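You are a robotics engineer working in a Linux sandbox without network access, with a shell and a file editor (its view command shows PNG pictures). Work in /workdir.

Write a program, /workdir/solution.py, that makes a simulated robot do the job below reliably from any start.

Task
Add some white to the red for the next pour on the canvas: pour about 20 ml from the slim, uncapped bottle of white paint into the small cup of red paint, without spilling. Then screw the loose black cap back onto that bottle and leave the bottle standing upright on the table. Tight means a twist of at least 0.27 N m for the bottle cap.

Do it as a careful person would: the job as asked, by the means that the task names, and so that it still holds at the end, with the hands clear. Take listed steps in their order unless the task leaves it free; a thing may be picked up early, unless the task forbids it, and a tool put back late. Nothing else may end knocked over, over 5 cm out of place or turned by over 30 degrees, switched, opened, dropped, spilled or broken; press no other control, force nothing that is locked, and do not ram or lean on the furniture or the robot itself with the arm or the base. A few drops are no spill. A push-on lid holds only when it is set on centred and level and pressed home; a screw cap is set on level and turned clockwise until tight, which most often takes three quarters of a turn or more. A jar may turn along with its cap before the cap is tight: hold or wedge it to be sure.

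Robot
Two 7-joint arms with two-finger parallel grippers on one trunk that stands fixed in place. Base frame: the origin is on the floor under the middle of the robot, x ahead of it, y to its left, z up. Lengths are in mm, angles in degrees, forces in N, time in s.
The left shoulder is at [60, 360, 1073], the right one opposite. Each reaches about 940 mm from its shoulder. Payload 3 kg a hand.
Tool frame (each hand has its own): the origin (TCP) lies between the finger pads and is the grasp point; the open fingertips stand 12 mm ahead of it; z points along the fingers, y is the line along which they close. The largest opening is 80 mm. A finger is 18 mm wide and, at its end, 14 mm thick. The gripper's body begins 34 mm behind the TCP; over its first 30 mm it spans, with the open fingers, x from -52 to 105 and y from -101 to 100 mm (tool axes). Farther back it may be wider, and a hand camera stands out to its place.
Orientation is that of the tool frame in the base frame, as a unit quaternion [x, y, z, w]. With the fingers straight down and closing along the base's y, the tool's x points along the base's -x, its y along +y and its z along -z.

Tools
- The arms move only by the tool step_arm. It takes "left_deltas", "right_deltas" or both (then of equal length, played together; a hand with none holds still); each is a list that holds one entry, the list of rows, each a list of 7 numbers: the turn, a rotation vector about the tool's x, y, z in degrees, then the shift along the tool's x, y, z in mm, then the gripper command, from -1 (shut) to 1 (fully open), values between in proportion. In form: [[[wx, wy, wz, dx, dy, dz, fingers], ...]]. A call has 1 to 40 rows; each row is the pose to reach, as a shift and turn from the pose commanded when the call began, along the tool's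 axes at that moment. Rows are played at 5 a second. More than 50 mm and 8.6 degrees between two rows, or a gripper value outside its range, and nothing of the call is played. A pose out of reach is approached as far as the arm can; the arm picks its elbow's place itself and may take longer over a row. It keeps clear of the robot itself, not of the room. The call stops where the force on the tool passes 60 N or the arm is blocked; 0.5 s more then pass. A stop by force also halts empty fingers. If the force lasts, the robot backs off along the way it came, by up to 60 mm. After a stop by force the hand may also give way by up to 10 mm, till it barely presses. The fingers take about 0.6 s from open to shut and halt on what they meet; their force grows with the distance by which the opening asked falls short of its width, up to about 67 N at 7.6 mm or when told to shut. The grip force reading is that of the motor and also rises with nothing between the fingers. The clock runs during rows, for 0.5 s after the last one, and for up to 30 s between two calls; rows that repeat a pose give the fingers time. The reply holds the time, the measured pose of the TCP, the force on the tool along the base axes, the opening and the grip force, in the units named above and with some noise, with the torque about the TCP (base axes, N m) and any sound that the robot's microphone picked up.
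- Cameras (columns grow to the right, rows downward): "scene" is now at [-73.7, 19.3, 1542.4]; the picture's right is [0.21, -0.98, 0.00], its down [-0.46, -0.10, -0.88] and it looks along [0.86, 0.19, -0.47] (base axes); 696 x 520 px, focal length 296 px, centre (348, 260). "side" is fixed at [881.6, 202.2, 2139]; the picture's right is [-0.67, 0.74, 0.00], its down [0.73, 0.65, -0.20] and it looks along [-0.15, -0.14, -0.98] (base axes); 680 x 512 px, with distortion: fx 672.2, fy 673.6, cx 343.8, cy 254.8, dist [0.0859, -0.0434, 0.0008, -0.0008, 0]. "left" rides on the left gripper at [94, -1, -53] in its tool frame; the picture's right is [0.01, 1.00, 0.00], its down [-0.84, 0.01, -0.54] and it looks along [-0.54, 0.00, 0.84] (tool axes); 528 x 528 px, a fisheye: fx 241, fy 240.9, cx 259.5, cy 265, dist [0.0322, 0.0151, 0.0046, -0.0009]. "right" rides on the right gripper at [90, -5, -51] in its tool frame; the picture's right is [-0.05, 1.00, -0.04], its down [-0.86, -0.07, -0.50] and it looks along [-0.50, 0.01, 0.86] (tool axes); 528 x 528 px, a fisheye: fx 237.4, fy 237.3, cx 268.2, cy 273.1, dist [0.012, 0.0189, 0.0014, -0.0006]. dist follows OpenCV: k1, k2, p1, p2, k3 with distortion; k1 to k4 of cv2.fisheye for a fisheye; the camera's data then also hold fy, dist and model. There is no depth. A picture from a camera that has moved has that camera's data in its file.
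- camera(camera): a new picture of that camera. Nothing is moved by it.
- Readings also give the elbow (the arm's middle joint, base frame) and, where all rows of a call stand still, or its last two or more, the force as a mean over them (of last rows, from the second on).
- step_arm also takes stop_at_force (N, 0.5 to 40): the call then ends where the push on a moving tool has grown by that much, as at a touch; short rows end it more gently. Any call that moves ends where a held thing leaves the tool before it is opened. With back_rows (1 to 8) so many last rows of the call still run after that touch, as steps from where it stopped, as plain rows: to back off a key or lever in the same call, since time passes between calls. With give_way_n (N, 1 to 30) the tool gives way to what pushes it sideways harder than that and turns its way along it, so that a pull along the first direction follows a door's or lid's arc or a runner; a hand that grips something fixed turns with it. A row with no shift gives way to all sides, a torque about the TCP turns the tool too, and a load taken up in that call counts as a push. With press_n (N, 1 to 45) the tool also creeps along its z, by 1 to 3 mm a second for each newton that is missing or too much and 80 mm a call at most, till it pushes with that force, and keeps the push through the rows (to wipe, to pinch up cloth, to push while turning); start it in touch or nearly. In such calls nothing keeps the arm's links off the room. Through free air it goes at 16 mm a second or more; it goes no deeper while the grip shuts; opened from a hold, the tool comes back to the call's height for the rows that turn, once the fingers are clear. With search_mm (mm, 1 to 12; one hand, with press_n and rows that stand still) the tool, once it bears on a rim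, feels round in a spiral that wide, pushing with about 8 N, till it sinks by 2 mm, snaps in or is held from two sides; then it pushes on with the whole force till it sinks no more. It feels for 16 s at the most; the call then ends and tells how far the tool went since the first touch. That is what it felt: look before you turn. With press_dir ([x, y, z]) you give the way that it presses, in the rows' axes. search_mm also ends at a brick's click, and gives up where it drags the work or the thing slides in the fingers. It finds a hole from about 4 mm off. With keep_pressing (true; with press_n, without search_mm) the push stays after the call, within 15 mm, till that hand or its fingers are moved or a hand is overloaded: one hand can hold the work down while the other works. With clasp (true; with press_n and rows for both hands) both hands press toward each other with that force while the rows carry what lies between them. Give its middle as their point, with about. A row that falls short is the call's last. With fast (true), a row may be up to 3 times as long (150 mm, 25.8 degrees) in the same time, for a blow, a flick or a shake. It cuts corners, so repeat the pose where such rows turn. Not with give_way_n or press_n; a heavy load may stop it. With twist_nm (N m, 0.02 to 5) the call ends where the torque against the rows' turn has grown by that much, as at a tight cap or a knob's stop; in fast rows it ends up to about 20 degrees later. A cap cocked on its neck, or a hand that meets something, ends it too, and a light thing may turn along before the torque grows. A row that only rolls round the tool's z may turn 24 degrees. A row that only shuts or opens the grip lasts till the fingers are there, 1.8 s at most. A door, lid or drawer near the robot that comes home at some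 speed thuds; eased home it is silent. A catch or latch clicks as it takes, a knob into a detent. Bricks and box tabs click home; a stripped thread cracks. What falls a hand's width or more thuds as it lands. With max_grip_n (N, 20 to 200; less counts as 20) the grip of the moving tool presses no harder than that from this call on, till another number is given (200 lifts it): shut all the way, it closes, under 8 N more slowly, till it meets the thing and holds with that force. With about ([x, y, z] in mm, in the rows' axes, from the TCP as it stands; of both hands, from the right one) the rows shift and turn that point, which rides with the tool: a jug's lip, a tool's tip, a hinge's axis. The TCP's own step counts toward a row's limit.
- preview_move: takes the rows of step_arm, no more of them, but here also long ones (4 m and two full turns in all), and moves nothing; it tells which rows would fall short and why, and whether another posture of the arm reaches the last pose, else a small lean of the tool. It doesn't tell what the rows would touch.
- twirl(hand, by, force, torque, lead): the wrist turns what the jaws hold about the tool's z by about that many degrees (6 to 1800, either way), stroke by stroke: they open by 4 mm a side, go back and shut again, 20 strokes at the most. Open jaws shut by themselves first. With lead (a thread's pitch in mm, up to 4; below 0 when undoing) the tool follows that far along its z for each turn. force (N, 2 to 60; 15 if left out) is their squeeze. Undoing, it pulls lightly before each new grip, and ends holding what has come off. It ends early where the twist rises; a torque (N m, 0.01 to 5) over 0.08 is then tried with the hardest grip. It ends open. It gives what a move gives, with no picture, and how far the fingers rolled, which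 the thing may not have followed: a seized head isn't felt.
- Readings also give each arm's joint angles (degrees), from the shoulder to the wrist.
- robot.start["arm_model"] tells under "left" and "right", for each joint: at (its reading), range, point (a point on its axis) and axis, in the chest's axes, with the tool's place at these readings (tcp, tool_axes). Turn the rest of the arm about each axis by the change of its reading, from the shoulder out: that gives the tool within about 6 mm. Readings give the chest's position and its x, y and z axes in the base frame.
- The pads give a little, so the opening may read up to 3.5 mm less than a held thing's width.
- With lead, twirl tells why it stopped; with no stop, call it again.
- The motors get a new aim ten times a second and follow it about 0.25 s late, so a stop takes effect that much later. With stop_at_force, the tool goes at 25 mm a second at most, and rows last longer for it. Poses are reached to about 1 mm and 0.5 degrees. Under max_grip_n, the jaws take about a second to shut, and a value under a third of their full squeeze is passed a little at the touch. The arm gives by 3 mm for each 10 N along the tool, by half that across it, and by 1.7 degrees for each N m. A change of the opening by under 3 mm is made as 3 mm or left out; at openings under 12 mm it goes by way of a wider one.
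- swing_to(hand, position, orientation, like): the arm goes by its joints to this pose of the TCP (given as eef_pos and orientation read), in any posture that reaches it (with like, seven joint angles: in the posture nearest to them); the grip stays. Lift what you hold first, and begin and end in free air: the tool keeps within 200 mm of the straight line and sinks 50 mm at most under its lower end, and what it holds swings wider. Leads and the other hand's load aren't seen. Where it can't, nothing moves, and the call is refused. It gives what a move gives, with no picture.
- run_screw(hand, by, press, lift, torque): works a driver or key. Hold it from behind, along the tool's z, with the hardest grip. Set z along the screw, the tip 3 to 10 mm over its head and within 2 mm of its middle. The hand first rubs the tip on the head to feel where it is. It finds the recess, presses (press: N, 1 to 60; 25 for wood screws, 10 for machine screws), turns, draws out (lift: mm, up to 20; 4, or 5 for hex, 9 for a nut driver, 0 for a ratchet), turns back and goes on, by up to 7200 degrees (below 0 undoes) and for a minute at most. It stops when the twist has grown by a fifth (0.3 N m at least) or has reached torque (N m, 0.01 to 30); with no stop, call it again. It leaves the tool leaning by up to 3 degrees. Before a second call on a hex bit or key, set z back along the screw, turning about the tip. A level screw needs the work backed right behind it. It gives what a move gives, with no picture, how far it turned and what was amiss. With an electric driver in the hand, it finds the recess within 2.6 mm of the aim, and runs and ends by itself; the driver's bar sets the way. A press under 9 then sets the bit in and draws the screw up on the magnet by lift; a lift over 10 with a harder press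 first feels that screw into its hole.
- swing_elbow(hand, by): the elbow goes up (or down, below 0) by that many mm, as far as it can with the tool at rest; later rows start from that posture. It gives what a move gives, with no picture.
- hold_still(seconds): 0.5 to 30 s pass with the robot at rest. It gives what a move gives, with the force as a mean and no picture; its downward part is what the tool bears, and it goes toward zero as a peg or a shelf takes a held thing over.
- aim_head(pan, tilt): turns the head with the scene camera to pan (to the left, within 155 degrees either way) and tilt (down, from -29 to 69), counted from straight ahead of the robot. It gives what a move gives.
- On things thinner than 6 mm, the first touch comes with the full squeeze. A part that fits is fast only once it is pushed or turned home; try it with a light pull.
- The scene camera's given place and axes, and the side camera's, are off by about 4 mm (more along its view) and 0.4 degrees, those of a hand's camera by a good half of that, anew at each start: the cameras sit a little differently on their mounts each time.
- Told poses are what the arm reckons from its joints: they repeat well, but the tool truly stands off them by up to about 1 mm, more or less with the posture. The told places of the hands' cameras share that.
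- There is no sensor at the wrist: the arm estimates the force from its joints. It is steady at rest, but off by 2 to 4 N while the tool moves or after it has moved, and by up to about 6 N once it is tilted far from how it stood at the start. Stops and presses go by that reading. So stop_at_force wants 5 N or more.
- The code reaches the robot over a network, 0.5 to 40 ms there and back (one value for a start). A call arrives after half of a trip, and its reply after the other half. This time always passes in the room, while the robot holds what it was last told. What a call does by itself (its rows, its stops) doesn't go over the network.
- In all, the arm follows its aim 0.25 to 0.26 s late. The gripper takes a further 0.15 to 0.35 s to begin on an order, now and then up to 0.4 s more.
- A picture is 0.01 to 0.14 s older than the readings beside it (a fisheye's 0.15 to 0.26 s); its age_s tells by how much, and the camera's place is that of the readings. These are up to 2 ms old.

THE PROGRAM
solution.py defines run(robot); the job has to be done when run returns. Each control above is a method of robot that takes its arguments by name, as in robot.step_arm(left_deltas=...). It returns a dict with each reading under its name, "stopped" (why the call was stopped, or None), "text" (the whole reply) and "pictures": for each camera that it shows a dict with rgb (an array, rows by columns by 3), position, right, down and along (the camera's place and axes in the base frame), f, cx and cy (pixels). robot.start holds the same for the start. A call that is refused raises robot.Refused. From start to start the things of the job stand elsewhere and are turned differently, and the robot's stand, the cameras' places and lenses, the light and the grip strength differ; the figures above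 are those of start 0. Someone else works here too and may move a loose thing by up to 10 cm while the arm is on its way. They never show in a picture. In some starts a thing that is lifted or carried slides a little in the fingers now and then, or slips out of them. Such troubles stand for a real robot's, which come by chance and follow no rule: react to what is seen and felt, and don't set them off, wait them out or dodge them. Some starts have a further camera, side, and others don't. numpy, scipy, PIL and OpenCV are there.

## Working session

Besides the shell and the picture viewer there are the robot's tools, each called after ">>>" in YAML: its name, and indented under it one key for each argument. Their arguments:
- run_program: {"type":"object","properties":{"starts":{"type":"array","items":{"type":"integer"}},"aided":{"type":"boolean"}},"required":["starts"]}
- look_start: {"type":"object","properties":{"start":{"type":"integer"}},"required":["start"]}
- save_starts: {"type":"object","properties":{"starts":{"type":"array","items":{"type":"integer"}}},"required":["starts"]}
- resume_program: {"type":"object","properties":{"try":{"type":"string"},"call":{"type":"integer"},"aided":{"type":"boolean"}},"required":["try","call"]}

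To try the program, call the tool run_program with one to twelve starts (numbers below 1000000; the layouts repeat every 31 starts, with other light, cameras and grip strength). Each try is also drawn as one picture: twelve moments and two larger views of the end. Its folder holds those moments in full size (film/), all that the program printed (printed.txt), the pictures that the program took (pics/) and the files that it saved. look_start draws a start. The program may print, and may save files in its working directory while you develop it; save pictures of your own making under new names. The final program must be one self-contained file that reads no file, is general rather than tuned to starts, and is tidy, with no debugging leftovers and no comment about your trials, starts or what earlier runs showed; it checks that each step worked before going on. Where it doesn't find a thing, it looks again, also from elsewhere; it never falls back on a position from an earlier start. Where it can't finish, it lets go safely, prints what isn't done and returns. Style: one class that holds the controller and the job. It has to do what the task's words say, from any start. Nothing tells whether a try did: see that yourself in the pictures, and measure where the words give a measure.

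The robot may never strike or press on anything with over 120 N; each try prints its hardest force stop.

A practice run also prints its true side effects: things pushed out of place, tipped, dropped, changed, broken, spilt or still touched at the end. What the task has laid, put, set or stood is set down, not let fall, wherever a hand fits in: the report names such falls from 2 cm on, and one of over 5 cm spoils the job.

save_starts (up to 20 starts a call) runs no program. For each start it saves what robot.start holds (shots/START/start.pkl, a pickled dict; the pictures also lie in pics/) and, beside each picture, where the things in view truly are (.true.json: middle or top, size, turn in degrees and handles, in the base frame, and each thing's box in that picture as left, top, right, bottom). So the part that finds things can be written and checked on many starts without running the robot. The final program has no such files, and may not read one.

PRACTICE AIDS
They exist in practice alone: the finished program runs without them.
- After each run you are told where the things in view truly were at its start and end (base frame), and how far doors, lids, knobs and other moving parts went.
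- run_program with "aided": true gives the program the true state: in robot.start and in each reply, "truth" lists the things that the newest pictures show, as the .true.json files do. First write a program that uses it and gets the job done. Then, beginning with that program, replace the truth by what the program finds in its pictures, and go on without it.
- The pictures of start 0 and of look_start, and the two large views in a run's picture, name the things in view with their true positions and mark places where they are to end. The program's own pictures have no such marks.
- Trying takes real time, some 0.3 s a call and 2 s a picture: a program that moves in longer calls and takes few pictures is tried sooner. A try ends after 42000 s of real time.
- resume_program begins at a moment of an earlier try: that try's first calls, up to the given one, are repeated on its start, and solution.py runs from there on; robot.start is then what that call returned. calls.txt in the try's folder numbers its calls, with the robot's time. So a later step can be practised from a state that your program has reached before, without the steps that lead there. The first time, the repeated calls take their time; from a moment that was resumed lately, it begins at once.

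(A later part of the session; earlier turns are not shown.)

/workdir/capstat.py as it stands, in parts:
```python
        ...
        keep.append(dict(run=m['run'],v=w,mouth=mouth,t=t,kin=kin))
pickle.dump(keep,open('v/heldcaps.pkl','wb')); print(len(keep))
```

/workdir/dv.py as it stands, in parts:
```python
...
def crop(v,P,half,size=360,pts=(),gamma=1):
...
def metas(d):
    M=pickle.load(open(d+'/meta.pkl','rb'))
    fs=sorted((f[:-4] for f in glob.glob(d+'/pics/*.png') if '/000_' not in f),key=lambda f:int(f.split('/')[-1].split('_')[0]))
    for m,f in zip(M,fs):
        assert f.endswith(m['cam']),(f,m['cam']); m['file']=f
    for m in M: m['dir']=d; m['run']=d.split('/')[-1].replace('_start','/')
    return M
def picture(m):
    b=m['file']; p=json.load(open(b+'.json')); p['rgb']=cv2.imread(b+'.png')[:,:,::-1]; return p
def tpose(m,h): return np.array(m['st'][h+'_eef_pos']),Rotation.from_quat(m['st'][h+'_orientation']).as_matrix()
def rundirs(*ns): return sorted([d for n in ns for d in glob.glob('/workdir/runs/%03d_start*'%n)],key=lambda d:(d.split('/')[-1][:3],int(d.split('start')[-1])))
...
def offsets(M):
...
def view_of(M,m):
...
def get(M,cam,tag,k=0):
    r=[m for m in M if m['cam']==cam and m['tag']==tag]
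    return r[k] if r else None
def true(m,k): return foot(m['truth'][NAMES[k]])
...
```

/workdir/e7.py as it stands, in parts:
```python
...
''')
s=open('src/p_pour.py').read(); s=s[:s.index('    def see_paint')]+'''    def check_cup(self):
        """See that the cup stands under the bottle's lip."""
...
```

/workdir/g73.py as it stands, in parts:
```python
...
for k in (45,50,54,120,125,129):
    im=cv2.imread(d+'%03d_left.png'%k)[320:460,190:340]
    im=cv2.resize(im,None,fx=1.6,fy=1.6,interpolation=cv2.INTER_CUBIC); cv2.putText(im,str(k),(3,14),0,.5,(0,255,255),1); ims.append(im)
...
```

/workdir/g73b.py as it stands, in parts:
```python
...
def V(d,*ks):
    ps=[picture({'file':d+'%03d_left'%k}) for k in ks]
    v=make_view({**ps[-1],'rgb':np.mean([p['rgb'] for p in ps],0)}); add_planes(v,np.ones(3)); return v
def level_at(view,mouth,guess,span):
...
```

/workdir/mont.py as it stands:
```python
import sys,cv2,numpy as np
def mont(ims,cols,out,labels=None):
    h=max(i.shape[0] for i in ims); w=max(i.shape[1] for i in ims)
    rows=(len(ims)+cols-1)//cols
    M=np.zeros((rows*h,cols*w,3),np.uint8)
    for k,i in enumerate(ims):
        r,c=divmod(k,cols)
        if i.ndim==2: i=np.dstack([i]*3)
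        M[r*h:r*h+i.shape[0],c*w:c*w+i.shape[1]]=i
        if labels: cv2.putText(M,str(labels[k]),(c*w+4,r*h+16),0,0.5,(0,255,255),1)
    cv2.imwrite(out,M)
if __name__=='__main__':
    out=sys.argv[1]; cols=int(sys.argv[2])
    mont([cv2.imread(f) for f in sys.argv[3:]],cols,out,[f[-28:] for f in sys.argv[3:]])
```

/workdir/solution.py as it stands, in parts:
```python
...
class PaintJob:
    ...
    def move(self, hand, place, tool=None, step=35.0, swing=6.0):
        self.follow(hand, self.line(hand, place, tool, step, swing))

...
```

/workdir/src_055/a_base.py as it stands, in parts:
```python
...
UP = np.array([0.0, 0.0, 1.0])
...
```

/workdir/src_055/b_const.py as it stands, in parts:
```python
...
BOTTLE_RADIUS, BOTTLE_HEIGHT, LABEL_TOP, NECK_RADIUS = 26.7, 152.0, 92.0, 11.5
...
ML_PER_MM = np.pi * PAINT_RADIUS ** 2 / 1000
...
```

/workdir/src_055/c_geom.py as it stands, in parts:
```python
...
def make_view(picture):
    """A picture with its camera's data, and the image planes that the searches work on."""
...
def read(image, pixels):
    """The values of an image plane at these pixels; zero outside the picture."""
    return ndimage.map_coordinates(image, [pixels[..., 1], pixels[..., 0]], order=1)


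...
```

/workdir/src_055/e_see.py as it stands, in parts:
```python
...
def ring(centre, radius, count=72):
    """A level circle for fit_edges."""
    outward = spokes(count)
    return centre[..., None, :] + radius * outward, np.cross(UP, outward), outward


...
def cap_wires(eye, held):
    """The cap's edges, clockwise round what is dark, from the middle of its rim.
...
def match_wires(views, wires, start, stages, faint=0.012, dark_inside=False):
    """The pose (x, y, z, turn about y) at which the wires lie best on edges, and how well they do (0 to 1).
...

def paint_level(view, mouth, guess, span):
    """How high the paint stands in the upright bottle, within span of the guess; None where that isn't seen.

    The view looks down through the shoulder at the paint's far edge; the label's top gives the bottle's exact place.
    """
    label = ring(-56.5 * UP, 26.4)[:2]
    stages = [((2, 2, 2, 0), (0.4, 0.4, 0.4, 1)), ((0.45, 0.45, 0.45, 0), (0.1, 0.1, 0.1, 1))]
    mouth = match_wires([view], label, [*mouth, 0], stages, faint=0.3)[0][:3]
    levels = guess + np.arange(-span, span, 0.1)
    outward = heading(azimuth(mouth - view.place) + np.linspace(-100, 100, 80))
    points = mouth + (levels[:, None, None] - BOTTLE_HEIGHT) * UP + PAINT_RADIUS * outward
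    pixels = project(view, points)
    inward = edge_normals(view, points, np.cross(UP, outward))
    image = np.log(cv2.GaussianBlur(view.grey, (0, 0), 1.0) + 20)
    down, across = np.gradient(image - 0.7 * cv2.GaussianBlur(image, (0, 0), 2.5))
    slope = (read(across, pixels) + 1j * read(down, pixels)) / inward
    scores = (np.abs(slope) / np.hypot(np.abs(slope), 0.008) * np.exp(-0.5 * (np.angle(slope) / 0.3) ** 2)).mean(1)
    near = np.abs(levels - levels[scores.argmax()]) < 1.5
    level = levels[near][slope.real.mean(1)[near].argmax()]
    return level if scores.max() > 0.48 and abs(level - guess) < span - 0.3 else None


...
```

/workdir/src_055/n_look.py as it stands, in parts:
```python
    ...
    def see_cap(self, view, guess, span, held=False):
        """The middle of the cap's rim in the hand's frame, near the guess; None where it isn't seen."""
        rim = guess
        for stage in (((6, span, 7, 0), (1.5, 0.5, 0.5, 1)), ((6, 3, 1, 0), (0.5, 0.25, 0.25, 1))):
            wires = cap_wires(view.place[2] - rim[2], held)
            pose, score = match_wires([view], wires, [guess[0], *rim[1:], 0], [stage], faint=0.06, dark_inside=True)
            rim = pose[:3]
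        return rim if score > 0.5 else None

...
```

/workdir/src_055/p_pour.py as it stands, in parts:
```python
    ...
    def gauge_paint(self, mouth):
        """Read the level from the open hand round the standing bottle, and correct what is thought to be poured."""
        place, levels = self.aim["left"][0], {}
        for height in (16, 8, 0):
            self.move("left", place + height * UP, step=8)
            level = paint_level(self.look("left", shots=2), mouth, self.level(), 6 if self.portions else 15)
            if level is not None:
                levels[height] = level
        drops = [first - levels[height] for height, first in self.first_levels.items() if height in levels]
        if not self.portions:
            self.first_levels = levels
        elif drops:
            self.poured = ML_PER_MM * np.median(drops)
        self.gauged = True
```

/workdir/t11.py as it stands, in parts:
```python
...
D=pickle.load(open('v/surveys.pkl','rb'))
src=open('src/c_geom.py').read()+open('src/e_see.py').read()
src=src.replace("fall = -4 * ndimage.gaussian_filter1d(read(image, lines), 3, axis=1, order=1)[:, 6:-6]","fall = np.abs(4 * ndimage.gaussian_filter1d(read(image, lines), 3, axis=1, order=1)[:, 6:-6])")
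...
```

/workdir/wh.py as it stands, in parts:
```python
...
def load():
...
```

```bash
cd /workdir && cat > capstat2.py <<'EOF'
from dv import *
K=pickle.load(open('v/heldcaps.pkl','rb')); E=[]
for k in K:
    v=k['v']; v.valid=v.valid.astype(np.float32); guess=k['mouth']+6*UP; rim=guess
    for stage in (((6, 6, 7, 0), (1.5, 0.5, 0.5, 1)), ((6, 3, 1, 0), (0.5, 0.25, 0.25, 1))):
        wires = cap_wires(v.place[2] - rim[2], True)
        pose, score = match_wires([v], wires, [guess[0], *rim[1:], 0], [stage], faint=0.06, dark_inside=True); rim=pose[:3]
    E.append([score,*(rim-k['mouth']-k['t']),*(k['kin']-k['t']),v.place[2]-rim[2]])
    if abs(E[-1][1])>2.2 or abs(E[-1][2])>1.6 or score<0.66: print(k['run'],np.round(E[-1],1),'true',k['t'].round(1))
E=np.array(E)
for lo,hi in ((0,.5),(.5,.66),(.66,.75),(.75,.85),(.85,1)):
    s=(E[:,0]>=lo)&(E[:,0]<hi)
    if s.any(): print(lo,hi,s.sum(),'vis mean',E[s,1:4].mean(0),'sd',E[s,1:4].std(0),'max',np.abs(E[s,1:4]).max(0))
print('kin mean',E[:,4:7].mean(0),'sd',E[:,4:7].std(0),'max',np.abs(E[:,4:7]).max(0))
T=np.array([k['t'] for k in K]); first=[i for i in range(len(K)) if i==0 or K[i]['run']!=K[i-1]['run']]
print('first true',T[first].mean(0),T[first].std(0),np.abs(T[first]).max(0))
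ims=[cv2.putText(crop(k['v'],k['mouth']+3*UP,120,300,gamma=.6),k['run'],(3,14),0,.5,(0,255,255),1) for k in K if k['run'].startswith('057')][:5]
cv2.imwrite('held_057.png',np.hstack(ims))
EOF
timeout 560 python capstat2.py
```

```text
025/2 [ 0.9  2.4  0.3 -2.   2.   0.3 -0.1 -3.3] true [-2.9  0.5  6. ]
025/11 [ 0.6 -4.5 -1.7 -1.7  0.1 -0.1 -0.2 -5.7] true [-1.   0.4  7. ]
025/11 [ 0.6 -5.  -1.9 -2.   0.1 -0.1 -0.3 -5.4] true [-1.   0.4  7. ]
033/508 [ 1.  -3.   0.6 -2.7 -2.3  1.   0.9 -0.6] true [ 2.  -1.1  5. ]
033/508 [ 0.9 -3.  -0.3 -3.  -2.3 -0.1  0.9 -2.3] true [ 3.  -0.2  7. ]
033/510 [ 0.8  2.2 -0.2 -1.8 -0.1 -1.7  1.6 -8.3] true [-0.7  1.2  5. ]
033/510 [ 0.8  2.5  0.1 -1.8 -0.1 -1.5  1.8 -9.2] true [0.5 1.9 6. ]
033/513 [ 0.9  2.6  0.9 -2.8  1.8  1.4 -1.4 -1.9] true [-2.1 -0.6  7. ]
033/514 [ 0.8  2.5  1.  -2.2  0.1  0.4 -0.3 -4.9] true [ 0. -0.  6.]
035/524 [  0.6  -0.2   0.5  -1.8   3.1   1.9   2.4 -10.3] true [-3.3 -1.5  4. ]
035/524 [  0.5   7.   -0.4  -1.    2.7   1.6   1.7 -13. ] true [-1.   0.2  6. ]
046/2075 [  0.8  -2.3   0.6  -1.8   0.3   2.3   4.2 -11.2] true [ 0.8 -1.1  5. ]
057/1070 [  0.6   7.   -1.2  -1.7   1.4  -0.7  -0.6 -14.2] true [-1.   0.2  7. ]
057/1070 [  0.6   8.4  -2.1  -2.    1.6  -0.9  -0.7 -13. ] true [-4.9  0.9  6. ]
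057/1070 [  0.6   5.8  -0.8  -0.3  -1.1   0.5   0.8 -14.7] true [-0.3 -2.   6. ]
0.5 0.66 7 vis mean [ 2.63 -1.09 -1.5 ] sd [5.35 0.86 0.59] max [8.43 2.12 2.  ]
0.66 0.75 9 vis mean [ 0.07  0.19 -1.78] sd [0.9  0.67 0.52] max [1.52 1.33 2.5 ]
0.75 0.85 48 vis mean [ 0.62  0.29 -1.98] sd [1.19 0.53 0.46] max [2.5  1.32 3.  ]
0.85 1 82 vis mean [ 0.3   0.11 -2.08] sd [0.93 0.56 0.48] max [3.02 1.42 3.  ]
kin mean [0.9  0.63 0.68] sd [1.27 0.87 1.51] max [3.82 2.6  8.14]
first true [-1.24 -0.58  5.67] [1.37 1.1  1.47] [4.04 2.89 8.  ]
```

View /workdir/held_057.png

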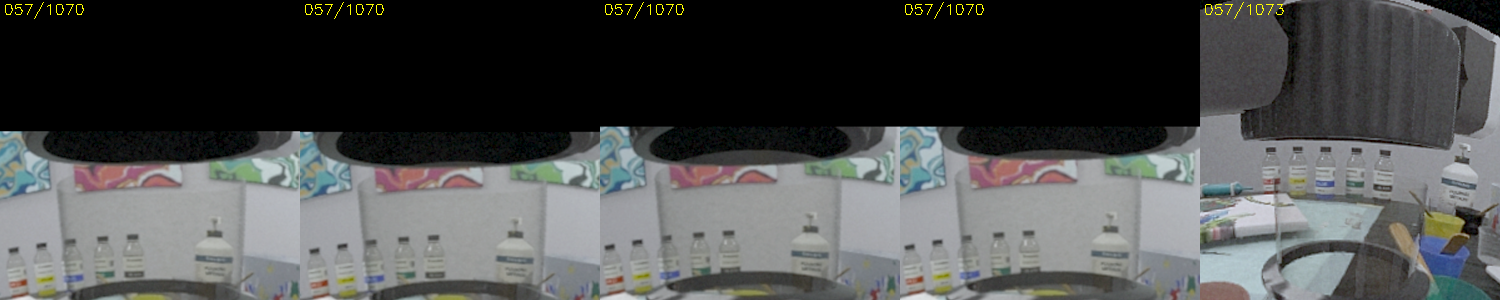

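```bash
cd /workdir && cat > gset.py <<'EOF'
from dv import *
import re
G=[]
for d in rundirs(25,32,33,34,35,42,45,46,47,57):
    try: M=metas(d)
    except Exception as e: continue
    L=open(d+'/log.txt').read().split('\n')
    heads=[(int(l.split()[0]),re.findall(r'\[([^]]*)\]',l)) for l in L if '> gauge_paint' in l]
    for j,(n,g) in enumerate(heads):
        S=[m for m in M if m['tag']=='gauge_paint' and n<m['n']<=n+13]
        if len(S)!=6 or not g: continue
        vs=[]
        for a,b in zip(S[::2],S[1::2]):
            v=view_of(M,b); w=make_view(picture(a)); v.grey=((v.grey+view_of(M,a).grey)/2).astype(np.float16); v.valid=v.valid.astype(np.float16); v.rgb=v.rgb.astype(np.uint8); v.red=v.white=None; vs.append(v)
        G.append(dict(run=S[0]['run'],j=j,views=vs,guess=np.array(g[0].split(),float),t=true(S[-1],'bottle')+BOTTLE_HEIGHT*UP,poured=S[0]['job']['poured'],first=dict(S[0]['job'].get('first_levels',{}))))
pickle.dump(G,open('v/gauges.pkl','wb')); print(len(G),sorted({g['run'][:3] for g in G}))
E=np.array([g['guess']-g['t'] for g in G]); print(E.mean(0),E.std(0),np.abs(E).max(0))
for g,e in zip(G,E):
    if np.abs(e-E.mean(0)).max()>2.2: print(g['run'],g['j'],e)
EOF
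timeout 570 python gset.py
```

```text
Traceback (most recent call last):
  File "/workdir/gset.py", line 15, in <module>
    G.append(dict(run=S[0]['run'],j=j,views=vs,guess=np.array(g[0].split(),float),t=true(S[-1],'bottle')+BOTTLE_HEIGHT*UP,poured=S[0]['job']['poured'],first=dict(S[0]['job'].get('first_levels',{}))))
                                                                                                                                                             ~~~~^^^^^^^^^^^^^^^^^^^^^^^^^^^^^^^^^^^^
TypeError: 'NoneType' object is not iterable
```

```bash
cd /workdir && sed -i "s/,first=dict(S\[0\]\['job'\].get('first_levels',{}))//" gset.py && timeout 570 python gset.py
```

```text
165 ['025', '032', '033', '034', '035', '042', '045', '046', '047', '057']
[-0.55 -0.19  0.14] [0.93 0.78 0.73] [3.6 2.5 2.4]
032/11 1 [2.1 0.6 1. ]
033/507 2 [ 2.2 -0.6 -0.9]
033/509 0 [-0.7 -0.7  2.4]
033/511 0 [ 1.5  0.8 -2.1]
035/513 0 [ 3.1  1.3 -2.2]
035/525 0 [-3.6 -1.2  0.2]
047/2046 0 [-3.2  2.   1.4]
047/2046 1 [-1.7  2.5  0.8]
```

```bash
cd /workdir && cat > gtest.py <<'EOF'
from g73b import *
import time
G=pickle.load(open('v/gauges.pkl','rb')); label = ring(-56.5 * UP, 26.4)[:2]
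fine=((0.45, 0.45, 0.45, 0), (0.1, 0.1, 0.1, 1)); out=[]
for g in G:
    vs=g['views']
    for v in vs: v.grey=v.grey.astype(np.float32); v.valid=v.valid.astype(np.float32)
    A=[match_wires([v],label,[*g['guess'],0],[((2, 2, 2, 0), (0.4, 0.4, 0.4, 1)),fine],faint=.3)[0][:3] for v in vs]
    t=time.time()
    J,s=match_wires(vs,label,[*g['guess'],0],[((8,4,4,0),(0.7,0.7,1,1)),((0.9,0.9,1.3,0),(0.2,0.2,0.3,1))],faint=.3); t=time.time()-t
    B=[match_wires([v],label,J,[((0.9,0.9,0.9,0),(0.4,0.4,0.4,1)),fine],faint=.3)[0][:3] for v in vs]
    D=[match_wires([v],label,J,[fine],faint=.3)[0][:3] for v in vs]
    C=[match_wires(vs,label,J,[fine],faint=.3)[0][:3]]*3
    r=dict(run=g['run'],j=g['j'],t=g['t'],s=s,poured=g['poured'],time=t)
    for n,P in dict(A=A,B=B,C=C,D=D,T=[g['t']]*3).items():
        r[n]=np.array(P); r['L'+n]=np.array([level_at(v,p,34-g['poured']/ML_PER_MM,13) for v,p in zip(vs,P)])
    out.append(r); g['views']=None
pickle.dump(out,open('v/gtest.pkl','wb'))
EOF
cat > gtest2.py <<'EOF'
from dv import *
O=pickle.load(open('v/gtest.pkl','rb')); print('time',np.mean([r['time'] for r in O]),'joint score min',np.sort([r['s'] for r in O])[:6])
for n in 'ABCD':
    E=np.array([r[n]-r['t'] for r in O]).reshape(-1,3); print(n,E.mean(0),E.std(0),np.abs(E).max(0),'score',np.mean([r['L'+n][:,1] for r in O]).round(3),'unread',sum((r['L'+n][:,1]<=.48).sum() for r in O))
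R=[]
for r in O:
    f=[q for q in O if q['run']==r['run'] and q['poured']==0]
    if r['poured']==0 or not f: continue
    f=f[-1]; row=[];sp=[]
    for n in 'ABCDT':
        ok=(f['L'+n][:,1]>.48)&(r['L'+n][:,1]>.48); d=ML_PER_MM*(f['L'+n][ok,0]-r['L'+n][ok,0])
        row.append(np.median(d) if len(d) else np.nan); sp.append(np.ptp(d) if len(d)>1 else np.nan)
    R.append(row+sp)
    if not np.ptp(row[:4])<1.6: print(r['run'],r['j'],np.round(row,1),np.round(sp,1))
R=np.array(R); print(len(R),'spread',np.nanmean(R[:,5:],0),np.nanmax(R[:,5:],0))
for i,n in enumerate('ABCD'): print(n,'vs T',np.nanmean(R[:,i]-R[:,4]).round(2),np.nanstd(R[:,i]-R[:,4]).round(2),'vs A',np.nanmean(R[:,i]-R[:,0]).round(2),np.nanstd(R[:,i]-R[:,0]).round(2))
EOF
timeout 575 python gtest.py && python gtest2.py
```

```text
time 0.2192207177480062 joint score min [0.17 0.18 0.18 0.18 0.18 0.19]
A [-0.55 -0.15  1.19] [0.78 0.69 0.86] [2.7 2.5 4. ] score 0.76 unread 0
B [-0.63 -0.16  1.25] [0.79 0.71 0.91] [2.7 2.5 4.1] score 0.758 unread 0
C [-0.58 -0.16  1.11] [0.76 0.68 0.84] [2.5 2.2 3.4] score 0.755 unread 0
D [-0.58 -0.15  1.16] [0.77 0.69 0.86] [2.7 2.5 3.7] score 0.758 unread 0
025/25 2 [19.5 20.9 21.9 20.9 17.6] [1.8 0.2 0.8 0.8 1.6]
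032/11 1 [18.1 15.8 15.8 15.8 18.1] [3.3 2.7 0.8 0.6 1.4]
032/399 1 [21.1 20.5 19.5 19.5 23.2] [5.1 5.1 0.6 3.3 0.8]
032/506 1 [22.8 22.6 25.4 23.8 22.2] [0.4 1.2 1.8 2.9 2. ]
033/507 2 [22.2 20.3 21.1 20.3 19.7] [1.8 2.  0.8 1.8 2. ]
033/508 2 [20.5 20.5 18.9 18.5 22.8] [4.7 4.1 1.8 2.5 1.6]
033/509 1 [12.8 12.8 10.3 10.5 13.6] [0.6 0.4 1.  0.8 0.4]
033/511 2 [18.9 20.7 23.2 22.8 20.7] [1.4 3.9 0.6 0.4 0.8]
033/515 1 [31.3 31.5 30.9 33.  30.7] [1.2 4.3 2.2 3.3 2.7]
033/516 2 [22.  21.3 19.7 20.5 17.7] [2.2 2.2 0.6 1.8 0.6]
033/517 1 [13.4 15.6 13.4 14.  15. ] [2.5 3.3 0.4 1.  0.6]
034/526 1 [-0.2  0.8  2.6  2.8 -0.6] [8.4 1.8 1.  3.3 1. ]
035/513 1 [-10.2  -1.7  -1.   -1.4  -1. ] [3.5 4.7 0.4 1.  0.8]
035/525 1 [14.9 12.  12.  11.8 15.7] [0.6 0.6 2.5 0.6 2.7]
035/525 2 [ 2.4 -0.4 -1.7 -0.4  0.2] [2.2 2.2 0.8 2.  0.8]
035/527 1 [ 0.2  0.2  1.8  0.2 -1. ] [0.2 0.2 2.  1.6 2.2]
042/1027 1 [20.4 22.2 22.  22.5 20. ] [1.4 2.7 1.6 1.2 1.4]
045/2027 1 [16.9 16.9 19.4 18.8 16.7] [4.7 4.7 3.1 2.9 2.7]
046/2071 1 [-2.3  1.4  1.4  2.2 -0.2] [2.9 1.6 2.2 0.6 2.7]
057/1073 1 [24.5 21.6 21.6 20.6 24.9] [4.3 3.3 0.6 1.4 0.6]
90 spread [2.03 1.88 1.08 1.33 1.14] [8.38 5.11 3.06 3.47 2.86]
A vs T 0.03 2.1 vs A 0.0 0.0
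B vs T 0.1 1.88 vs A 0.08 1.26
C vs T 0.16 2.05 vs A 0.13 1.6
D vs T 0.15 2.0 vs A 0.12 1.51
```

```bash
cd /workdir && python - <<'EOF'
def sub(p,a,b):
    s=open(p).read(); assert s.count(a)==1,(p,a); open(p,'w').write(s.replace(a,b))
sub('src/e_see.py','''def paint_level(view, mouth, guess, span):''','''def match_label(views, mouth, stages):
    """The place of the upright bottle's mouth as the top edge of its label tells it."""
    return match_wires(views, ring(-56.5 * UP, 26.4)[:2], [*mouth, 0], stages, faint=0.3)[0][:3]


def paint_level(view, mouth, guess, span):''')
sub('src/e_see.py','''    label = ring(-56.5 * UP, 26.4)[:2]
    stages = [((2, 2, 2, 0), (0.4, 0.4, 0.4, 1)), ((0.45, 0.45, 0.45, 0), (0.1, 0.1, 0.1, 1))]
    mouth = match_wires([view], label, [*mouth, 0], stages, faint=0.3)[0][:3]
''','''    mouth = match_label([view], mouth, [((0.9, 0.9, 0.9, 0), (0.4, 0.4, 0.4, 1)),
                                        ((0.45, 0.45, 0.45, 0), (0.1, 0.1, 0.1, 1))])
''')
sub('src/p_pour.py','''        place, levels = self.aim["left"][0], {}
        for height in (16, 8, 0):
            self.move("left", place + height * UP, step=8)
            level = paint_level(self.look("left", shots=2), mouth, self.level(), 6 if self.portions else 15)
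''','''        place, views, levels = self.aim["left"][0], {}, {}
        for height in (16, 8, 0):
            self.move("left", place + height * UP, step=8)
            views[height] = self.look("left", shots=2)
        mouth = match_label(views.values(), mouth, [((8, 4, 4, 0), (0.7, 0.7, 1, 1)),
                                                    ((0.9, 0.9, 1.3, 0), (0.2, 0.2, 0.3, 1))])
        for height, view in views.items():
            level = paint_level(view, mouth, self.level(), 6 if self.portions else 15)
''')
sub('src/n_look.py','''        return rim if score > 0.5 else None''','''        return rim if score > (0.66 if held else 0.5) else None''')
EOF
cat src/*.py > solution.py; awk 'length>120{print FILENAME": "FNR}' solution.py; python arity.py | grep -v " top"
python - <<'EOF'
from g73b import *
M=metas('/workdir/runs/057_start1073'); m=get(M,'left','gauge_paint'); valid=view_of(M,m).valid; off=tpose(m,'left')[1]@offsets(M)['left']
d='/workdir/runs/056_start1073/pics/'; Q=[45,50,54,120,125,129]
j=object.__new__(PaintJob); j.aim={'left':(np.zeros(3),)}; j.move=lambda *a,**k:None; j.first_levels={}; j.portions=0; j.poured=0
def look(*a,**k):
    k=Q.pop(0); v=V(d,k,k+1); v.place=v.place+off; v.valid=valid; return v
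j.look=look
j.gauge_paint(np.array([725.1,-182.4,956])); print(j.first_levels); j.portions=1; j.poured=20
j.gauge_paint(np.array([721.5,-184.8,956])); print(j.poured)
EOF
```

```text
unset set() unread set() unused methods set()
unused globals set() calls checked 511
{16: np.float64(34.89999999999994), 8: np.float64(33.99999999999994), 0: np.float64(33.89999999999995)}
18.774307626201995
```

>>> run_program:
  starts: [1070,1086,1087,1088,1089,1090,1104,1105,1106,1107,1108,1109]

```text
start 1070: the program ran to its end; ended at 259 s after 183 calls; force stops 0; side effects: none; picture: runs/058_start1070/film.png
truly, at the start (base frame, mm): white paint bottle middle [755.0, -153.0, 868.0], turned -56.0 degrees; red paint cup middle [837.0, 156.0, 818.0], turned -58.0 degrees; bottle cap middle [768.0, -226.0, 799.0], turned -77.0 degrees
truly, at the end (base frame, mm): white paint bottle middle [739.0, -1.0, 868.0], turned -42.0 degrees; red paint cup middle [837.0, 156.0, 818.0], turned -58.0 degrees
truly, parts that move: scale tare button slides from 0 (shut) to 2 (open) mm: -0 at the start, -0 to -0 on the way, -0 at the end; spray bottle trigger turns from 0 (shut) to 20 (open) degrees: -0 at the start, -0 to -0 on the way, -0 at the end
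Done: about 18 ml poured, the cap is tight and the bottle stands.

start 1086: the program ran to its end; ended at 247 s after 187 calls; force stops 0; side effects: none; picture: runs/058_start1086/film.png
truly, at the start (base frame, mm): white paint bottle middle [742.0, -71.0, 885.0], turned -102.0 degrees; red paint cup middle [703.0, 223.0, 835.0], turned 44.0 degrees; bottle cap middle [755.0, -220.0, 816.0], turned -73.0 degrees
truly, at the end (base frame, mm): white paint bottle middle [725.0, 0.0, 885.0], turned -96.0 degrees; red paint cup middle [703.0, 223.0, 835.0], turned 44.0 degrees
truly, parts that move: scale tare button slides from 0 (shut) to 2 (open) mm: -0 at the start, -0 to -0 on the way, -0 at the end; spray bottle trigger turns from 0 (shut) to 20 (open) degrees: -0 at the start, -0 to -0 on the way, -0 at the end
Done: about 20 ml poured, the cap is tight and the bottle stands.

start 1087: the program ran to its end; ended at 254 s after 191 calls; force stops 0; side effects: none; picture: runs/058_start1087/film.png
truly, at the start (base frame, mm): white paint bottle middle [828.0, 34.0, 879.0], turned 110.0 degrees; red paint cup middle [752.0, 157.0, 829.0], turned -95.0 degrees; bottle cap middle [745.0, -256.0, 811.0], turned -66.0 degrees; scale tare button middle [885.0, -323.0, 822.0], slid to -0.0 (shut 0.0, open 2.0); sponge middle [883.0, -444.0, 819.0]; green-tipped stir stick middle [935.0, -32.0, 851.0], turned 124.0 degrees; scale middle [980.0, -285.0, 812.0], turned -101.0 degrees
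truly, at the end (base frame, mm): white paint bottle middle [708.0, 1.0, 879.0], turned 84.0 degrees; red paint cup middle [752.0, 157.0, 829.0], turned -95.0 degrees
truly, parts that move: scale tare button slides from 0 (shut) to 2 (open) mm: -0 at the start, -0 to -0 on the way, -0 at the end; spray bottle trigger turns from 0 (shut) to 20 (open) degrees: -0 at the start, -0 to -0 on the way, -0 at the end; orange pot lid turns from 0 (shut) to 130 (open) degrees: -0 at the start, -0 to -0 on the way, -0 at the end
Done: about 27 ml poured, the cap is tight and the bottle stands.

start 1088: the program ran to its end; ended at 253 s after 181 calls; force stops 0; side effects: none; picture: runs/058_start1088/film.png
truly, at the start (base frame, mm): white paint bottle middle [763.0, -169.0, 870.0], turned -5.0 degrees; red paint cup middle [869.0, -4.0, 820.0], turned -41.0 degrees
truly, at the end (base frame, mm): white paint bottle middle [769.0, -45.0, 870.0], turned -2.0 degrees; red paint cup middle [869.0, -4.0, 820.0], turned -41.0 degrees
truly, parts that move: scale tare button slides from 0 (shut) to 2 (open) mm: -0 at the start, -0 to -0 on the way, -0 at the end; spray bottle trigger turns from 0 (shut) to 20 (open) degrees: -0 at the start, -0 to -0 on the way, -0 at the end; orange pot lid turns from 0 (shut) to 130 (open) degrees: -0 at the start, -0 to -0 on the way, -0 at the end
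Done: about 17 ml poured, the cap is tight and the bottle stands.

start 1089: the program ran to its end; ended at 324 s after 244 calls; force stops 0; side effects: none; picture: runs/058_start1089/film.png
truly, at the start (base frame, mm): white paint bottle middle [759.0, 28.0, 880.0], turned 160.0 degrees; red paint cup middle [885.0, 422.0, 830.0], turned -152.0 degrees
truly, at the end (base frame, mm): white paint bottle middle [784.0, -90.0, 880.0], turned 169.0 degrees; red paint cup middle [885.0, 422.0, 830.0], turned -152.0 degrees
truly, parts that move: scale tare button slides from 0 (shut) to 2 (open) mm: -0 at the start, -0 to -0 on the way, -0 at the end; spray bottle trigger turns from 0 (shut) to 20 (open) degrees: -0 at the start, -0 to -0 on the way, -0 at the end; orange pot lid turns from 0 (shut) to 130 (open) degrees: -0 at the start, -0 to -0 on the way, -0 at the end
Done: about 22 ml poured, the cap is tight and the bottle stands.

start 1090: the program ran to its end; ended at 272 s after 185 calls; force stops 0; side effects: none; picture: runs/058_start1090/film.png
truly, at the start (base frame, mm): white paint bottle middle [677.0, 175.0, 883.0], turned 106.0 degrees; red paint cup middle [873.0, 321.0, 833.0], turned -35.0 degrees; bottle cap middle [766.0, -138.0, 815.0], turned -107.0 degrees; scale tare button middle [911.0, -168.0, 826.0], slid to -0.0 (shut 0.0, open 2.0); green-tipped stir stick middle [944.0, 59.0, 855.0], turned 93.0 degrees; green paint cup middle [946.0, 35.0, 833.0], turned -109.0 degrees
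truly, at the end (base frame, mm): white paint bottle middle [726.0, 30.0, 883.0], turned 87.0 degrees; red paint cup middle [873.0, 321.0, 833.0], turned -35.0 degrees
truly, parts that move: scale tare button slides from 0 (shut) to 2 (open) mm: -0 at the start, -0 to -0 on the way, -0 at the end; spray bottle trigger turns from 0 (shut) to 20 (open) degrees: -0 at the start, -0 to -0 on the way, -0 at the end; orange pot lid turns from 0 (shut) to 130 (open) degrees: -0 at the start, -0 to -0 on the way, -0 at the end
Done: about 20 ml poured, the cap is tight and the bottle stands.

start 1104: the program ran to its end; ended at 464 s after 374 calls; force stops 0; side effects: none; picture: runs/058_start1104/film.png
truly, at the start (base frame, mm): white paint bottle middle [727.0, -183.0, 880.0], turned -38.0 degrees; red paint cup middle [828.0, 115.0, 829.0], turned 10.0 degrees; bottle cap middle [731.0, -261.0, 811.0], turned -131.0 degrees; green-tipped stir stick middle [900.0, -57.0, 851.0], turned 47.0 degrees
truly, at the end (base frame, mm): white paint bottle middle [711.0, 1.0, 880.0], turned -36.0 degrees; red paint cup middle [828.0, 115.0, 829.0], turned 10.0 degrees
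truly, parts that move: scale tare button slides from 0 (shut) to 2 (open) mm: -0 at the start, -0 to -0 on the way, -0 at the end; spray bottle trigger turns from 0 (shut) to 20 (open) degrees: -0 at the start, -0 to -0 on the way, -0 at the end
Setback in pouring the white paint: the bottle has slid in the fingers
Done: about 22 ml poured, the cap is tight and the bottle stands.

start 1105: the program ran to its end; ended at 293 s after 223 calls; force stops 0; side effects: none; picture: runs/058_start1105/film.png
truly, at the start (base frame, mm): white paint bottle middle [848.0, 112.0, 879.0], turned 119.0 degrees; red paint cup middle [832.0, 350.0, 829.0], turned -48.0 degrees; bottle cap middle [856.0, -118.0, 810.0], turned -26.0 degrees
truly, at the end (base frame, mm): white paint bottle middle [784.0, -90.0, 879.0], turned 111.0 degrees; red paint cup middle [832.0, 350.0, 829.0], turned -48.0 degrees
truly, parts that move: scale tare button slides from 0 (shut) to 2 (open) mm: -0 at the start, -0 to -0 on the way, -0 at the end; spray bottle trigger turns from 0 (shut) to 20 (open) degrees: -0 at the start, -0 to -0 on the way, -0 at the end; orange pot lid turns from 0 (shut) to 130 (open) degrees: -0 at the start, -0 to -0 on the way, -0 at the end
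Done: about 20 ml poured, the cap is tight and the bottle stands.

start 1106: the program ran to its end; ended at 253 s after 184 calls; force stops 0; side effects: none; picture: runs/058_start1106/film.png
truly, at the start (base frame, mm): white paint bottle middle [710.0, -7.0, 881.0], turned 64.0 degrees; red paint cup middle [846.0, 377.0, 831.0], turned -157.0 degrees; bottle cap middle [772.0, -77.0, 812.0], turned -49.0 degrees
truly, at the end (base frame, mm): white paint bottle middle [694.0, 75.0, 881.0], turned 73.0 degrees; red paint cup middle [846.0, 377.0, 831.0], turned -157.0 degrees; bottle cap middle [694.0, 75.0, 953.0], turned 83.0 degrees
truly, parts that move: scale tare button slides from 0 (shut) to 2 (open) mm: -0 at the start, -0 to -0 on the way, -0 at the end; spray bottle trigger turns from 0 (shut) to 20 (open) degrees: -0 at the start, -0 to -0 on the way, -0 at the end
Done: about 22 ml poured, the cap is tight and the bottle stands.

start 1107: the program ran to its end; ended at 287 s after 217 calls; force stops 0; side effects: none; picture: runs/058_start1107/film.png
truly, at the start (base frame, mm): white paint bottle middle [799.0, 94.0, 874.0], turned -133.0 degrees; red paint cup middle [776.0, 346.0, 824.0], turned 155.0 degrees; bottle cap middle [780.0, -131.0, 805.0], turned -71.0 degrees
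truly, at the end (base frame, mm): white paint bottle middle [726.0, 30.0, 874.0], turned -128.0 degrees; red paint cup middle [776.0, 346.0, 824.0], turned 155.0 degrees
truly, parts that move: scale tare button slides from 0 (shut) to 2 (open) mm: -0 at the start, -0 to -0 on the way, -0 at the end; spray bottle trigger turns from 0 (shut) to 20 (open) degrees: -0 at the start, -0 to -0 on the way, -0 at the end
Done: about 21 ml poured, the cap is tight and the bottle stands.

start 1108: the program ran to its end; ended at 236 s after 183 calls; force stops 0; side effects: none; picture: runs/058_start1108/film.png
truly, at the start (base frame, mm): white paint bottle middle [683.0, 20.0, 878.0], turned -11.0 degrees; red paint cup middle [829.0, 52.0, 828.0], turned -83.0 degrees; bottle cap middle [819.0, -139.0, 810.0], turned -118.0 degrees
truly, at the end (base frame, mm): white paint bottle middle [726.0, 15.0, 878.0], turned -6.0 degrees; red paint cup middle [829.0, 52.0, 828.0], turned -83.0 degrees
truly, parts that move: scale tare button slides from 0 (shut) to 2 (open) mm: -0 at the start, -0 to -0 on the way, -0 at the end; spray bottle trigger turns from 0 (shut) to 20 (open) degrees: -0 at the start, -0 to -0 on the way, -0 at the end
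Done: about 21 ml poured, the cap is tight and the bottle stands.

start 1109: the program ran to its end; ended at 242 s after 182 calls; force stops 0; side effects: none; picture: runs/058_start1109/film.png
truly, at the start (base frame, mm): white paint bottle middle [788.0, -104.0, 876.0], turned 143.0 degrees; red paint cup middle [849.0, 63.0, 826.0], turned -86.0 degrees; bottle cap middle [777.0, -196.0, 807.0], turned -105.0 degrees; green-tipped stir stick middle [990.0, 94.0, 847.0], turned 74.0 degrees
truly, at the end (base frame, mm): white paint bottle middle [740.0, 0.0, 876.0], turned 145.0 degrees; red paint cup middle [849.0, 63.0, 826.0], turned -86.0 degrees
truly, parts that move: scale tare button slides from 0 (shut) to 2 (open) mm: -0 at the start, -0 to -0 on the way, -0 at the end; orange pot lid turns from 0 (shut) to 130 (open) degrees: -0 at the start, -0 to -0 on the way, -0 at the end; spray bottle trigger turns from 0 (shut) to 20 (open) degrees: -0 at the start, -0 to -0 on the way, -0 at the end
Done: about 19 ml poured, the cap is tight and the bottle stands.
```

```bash
cd /workdir && cat src/*.py | cmp - solution.py && cmp solution.py runs/058_start1087/solution.py && cp solution.py solution_058.py && rm -rf src_058 && cp -r src src_058; python - <<'EOF'
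from dv import *
d='/workdir/runs/058_start1087/pics/'
for f in sorted(glob.glob(d+'*_left.png')):
    p=picture({'file':f[:-4]})
    print(f.split('/')[-1][:3],np.round(p['position']).astype(int).tolist(),round(p['along'][2],3),end=' | ')
EOF
```

```text
000 [530, 216, 1179] -0.798 | 003 [507, 293, 1153] -0.799 | 028 [720, -50, 1090] -0.653 | 032 [719, -48, 960] -0.653 | 035 [747, -28, 960] -0.654 | 039 [792, 3, 960] -0.654 | 043 [791, 2, 976] -0.659 | 044 [791, 2, 976] -0.659 | 048 [791, 2, 968] -0.659 | 049 [791, 2, 968] -0.659 | 052 [791, 2, 960] -0.659 | 053 [791, 2, 960] -0.659 | 057 [791, 2, 960] -0.659 | 060 [791, 2, 1040] -0.659 | 065 [715, 132, 1027] -0.774 | 069 [712, 133, 971] -0.774 | 072 [728, 125, 934] -0.561 | 076 [736, 119, 934] -0.471 | 079 [737, 118, 933] -0.451 | 088 [626, 181, 1060] -0.749 | 099 [788, 1, 960] -0.66 | 104 [791, 3, 960] -0.66 | 108 [788, -1, 975] -0.651 | 109 [788, -1, 975] -0.651 | 113 [788, -1, 967] -0.652 | 114 [788, -1, 967] -0.652 | 117 [788, -1, 959] -0.652 | 118 [788, -1, 959] -0.652 | 122 [788, -1, 959] -0.651 | 125 [788, -2, 1040] -0.652 | 131 [660, -11, 960] -0.654 | 138 [660, -11, 960] -0.654 | 143 [665, -12, 960] -0.654 | 149 [663, -11, 958] -0.654 | 175 [662, -11, 958] -0.654 | 180 [662, -11, 958] -0.654 | 186 [662, -11, 958] -0.654 | 206 [663, -11, 958] -0.654 | 213 [663, -11, 958] -0.654 | 217 [574, -25, 957] -0.653 | 
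```

```bash
cd /workdir && cat > g87.py <<'EOF'
from g73b import *
d='/workdir/runs/058_start1087/pics/'
def lab(im,k): return cv2.putText(np.ascontiguousarray(im),str(k),(3,14),0,.5,(0,255,255),1)
a=[]
for ks,g in (((43,48,52),[828,34,954]),((108,113,117),[825,30,954])):
    vs=[V(d,k,k+1) for k in ks]
    m=match_label(vs,g,[((8,5,5,0),(.7,.7,1,1)),((0.9, 0.9, 1.3, 0), (0.2, 0.2, 0.3, 1))])
    for k,v in zip(ks,vs):
        p=match_label([v],m,[((0.9, 0.9, 0.9, 0), (0.4, 0.4, 0.4, 1)),((0.45, 0.45, 0.45, 0), (0.1, 0.1, 0.1, 1))])
        L=level_at(v,p,28,15); print(k,m,p,'own %.1f %.2f'%L,'joint %.1f %.2f'%level_at(v,m,28,15))
        a.append(lab(crop(v,p-85*UP,100,440,pts=[ring(p-56.5*UP,26.4)[0],ring(p+(L[0]-152)*UP,25.5)[0]]),k))
b=[lab(cv2.resize(cv2.imread(d+'%03d_left.png'%k)[40:280,150:390],(440,440),interpolation=cv2.INTER_CUBIC),k) for k in (72,76,79)]
cv2.imwrite('g87.png',np.vstack([np.hstack(a[:3]),np.hstack(a[3:]),np.hstack(b)]))
EOF
python g87.py
```

```text
43 [826.6  32.4 954. ] [826.7  32.5 954.2] own 35.9 0.67 joint 36.3 0.65
48 [826.6  32.4 954. ] [826.6  32.3 954. ] own 36.3 0.67 joint 36.1 0.68
52 [826.6  32.4 954. ] [826.5  32.3 953.9] own 36.1 0.65 joint 35.8 0.65
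108 [825.   30.  953.7] [825.1  30.2 954.4] own 23.0 0.45 joint 24.1 0.46
113 [825.   30.  953.7] [824.8  29.8 954.1] own 23.2 0.48 joint 23.2 0.51
117 [825.   30.  953.7] [824.7  29.9 953.8] own 22.8 0.53 joint 22.5 0.51
```

View /workdir/g87.png

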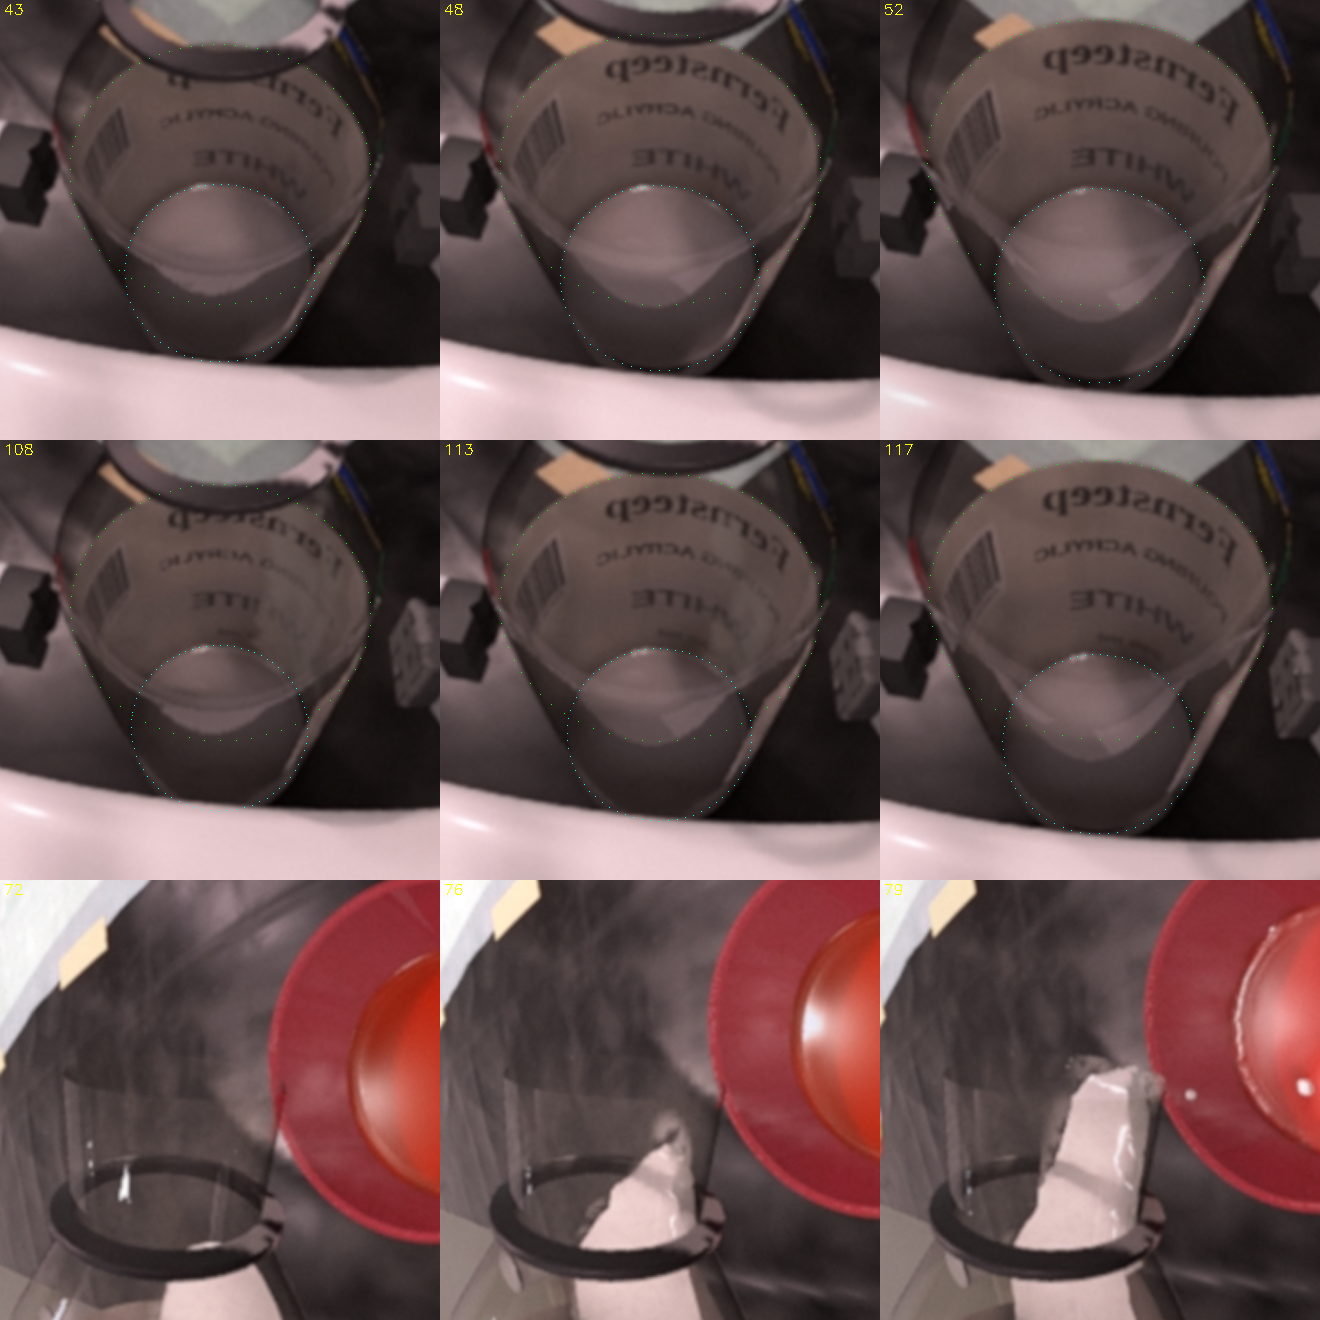

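```bash
cd /workdir && cat > onset.py <<'EOF'
from dv import *
import re,collections
T=collections.defaultdict(list); early=[]
for d in rundirs(*range(36,70)):
    if os.path.exists(d+'/log.txt') or not os.path.exists(d+'/printed.txt'): continue
    m=re.search(r'about (\d+) ml',open(d+'/printed.txt').read())
    if not m: continue
    F=sorted(glob.glob(d+'/pics/*_left.json'),key=lambda f:int(f.split('/')[-1].split('_')[0]))[2:]
    roll=[abs(json.load(open(f))['right'][2])>0.4 for f in F]
    groups=[]
    for f,r,q in zip(F,roll,[False]+roll):
        if r and not q: groups.append([])
        if r: groups[-1].append(f)
    groups=[g for g in groups if len(g)>4]
    n=len(groups[0])-4
    T[n].append(m[1] if len(groups)==1 else '<17')
    if n<=2: early.append((d.split('/')[-1],T[n][-1],groups[0]))
for n in sorted(T): print(n,'%.1f'%(-2+.7*(n-1)),len(T[n]),' '.join(sorted(T[n])))
ims=[]
for name,ml,g in early[:12]:
    r=[cv2.imread(f[:-5]+'.png')[40:240,180:360] for f in g[2:6]]
    while len(r)<4: r.append(r[0]*0)
    ims.append(cv2.putText(np.hstack(r),name+' '+ml,(3,14),0,.5,(0,255,255),1))
if len(ims)%2: ims.append(ims[0]*0)
cv2.imwrite('early.png',np.vstack([np.hstack(ims[i:i+2]) for i in range(0,len(ims),2)]))
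EOF
python onset.py
```

```text
1 -2.0 1 27
2 -1.3 2 19 <17
3 -0.6 14 18 19 19 19 20 20 20 22 22 22 22 <17 <17 <17
4 0.1 41 17 17 17 18 18 18 18 18 19 19 19 19 19 19 19 19 19 19 19 19 20 20 20 21 21 21 21 21 21 21 22 22 22 22 23 24 28 <17 <17 <17 <17
5 0.8 26 18 18 18 18 18 19 19 19 19 20 20 20 20 20 21 21 21 21 21 21 22 22 22 22 <17 <17
6 1.5 2 17 20
```

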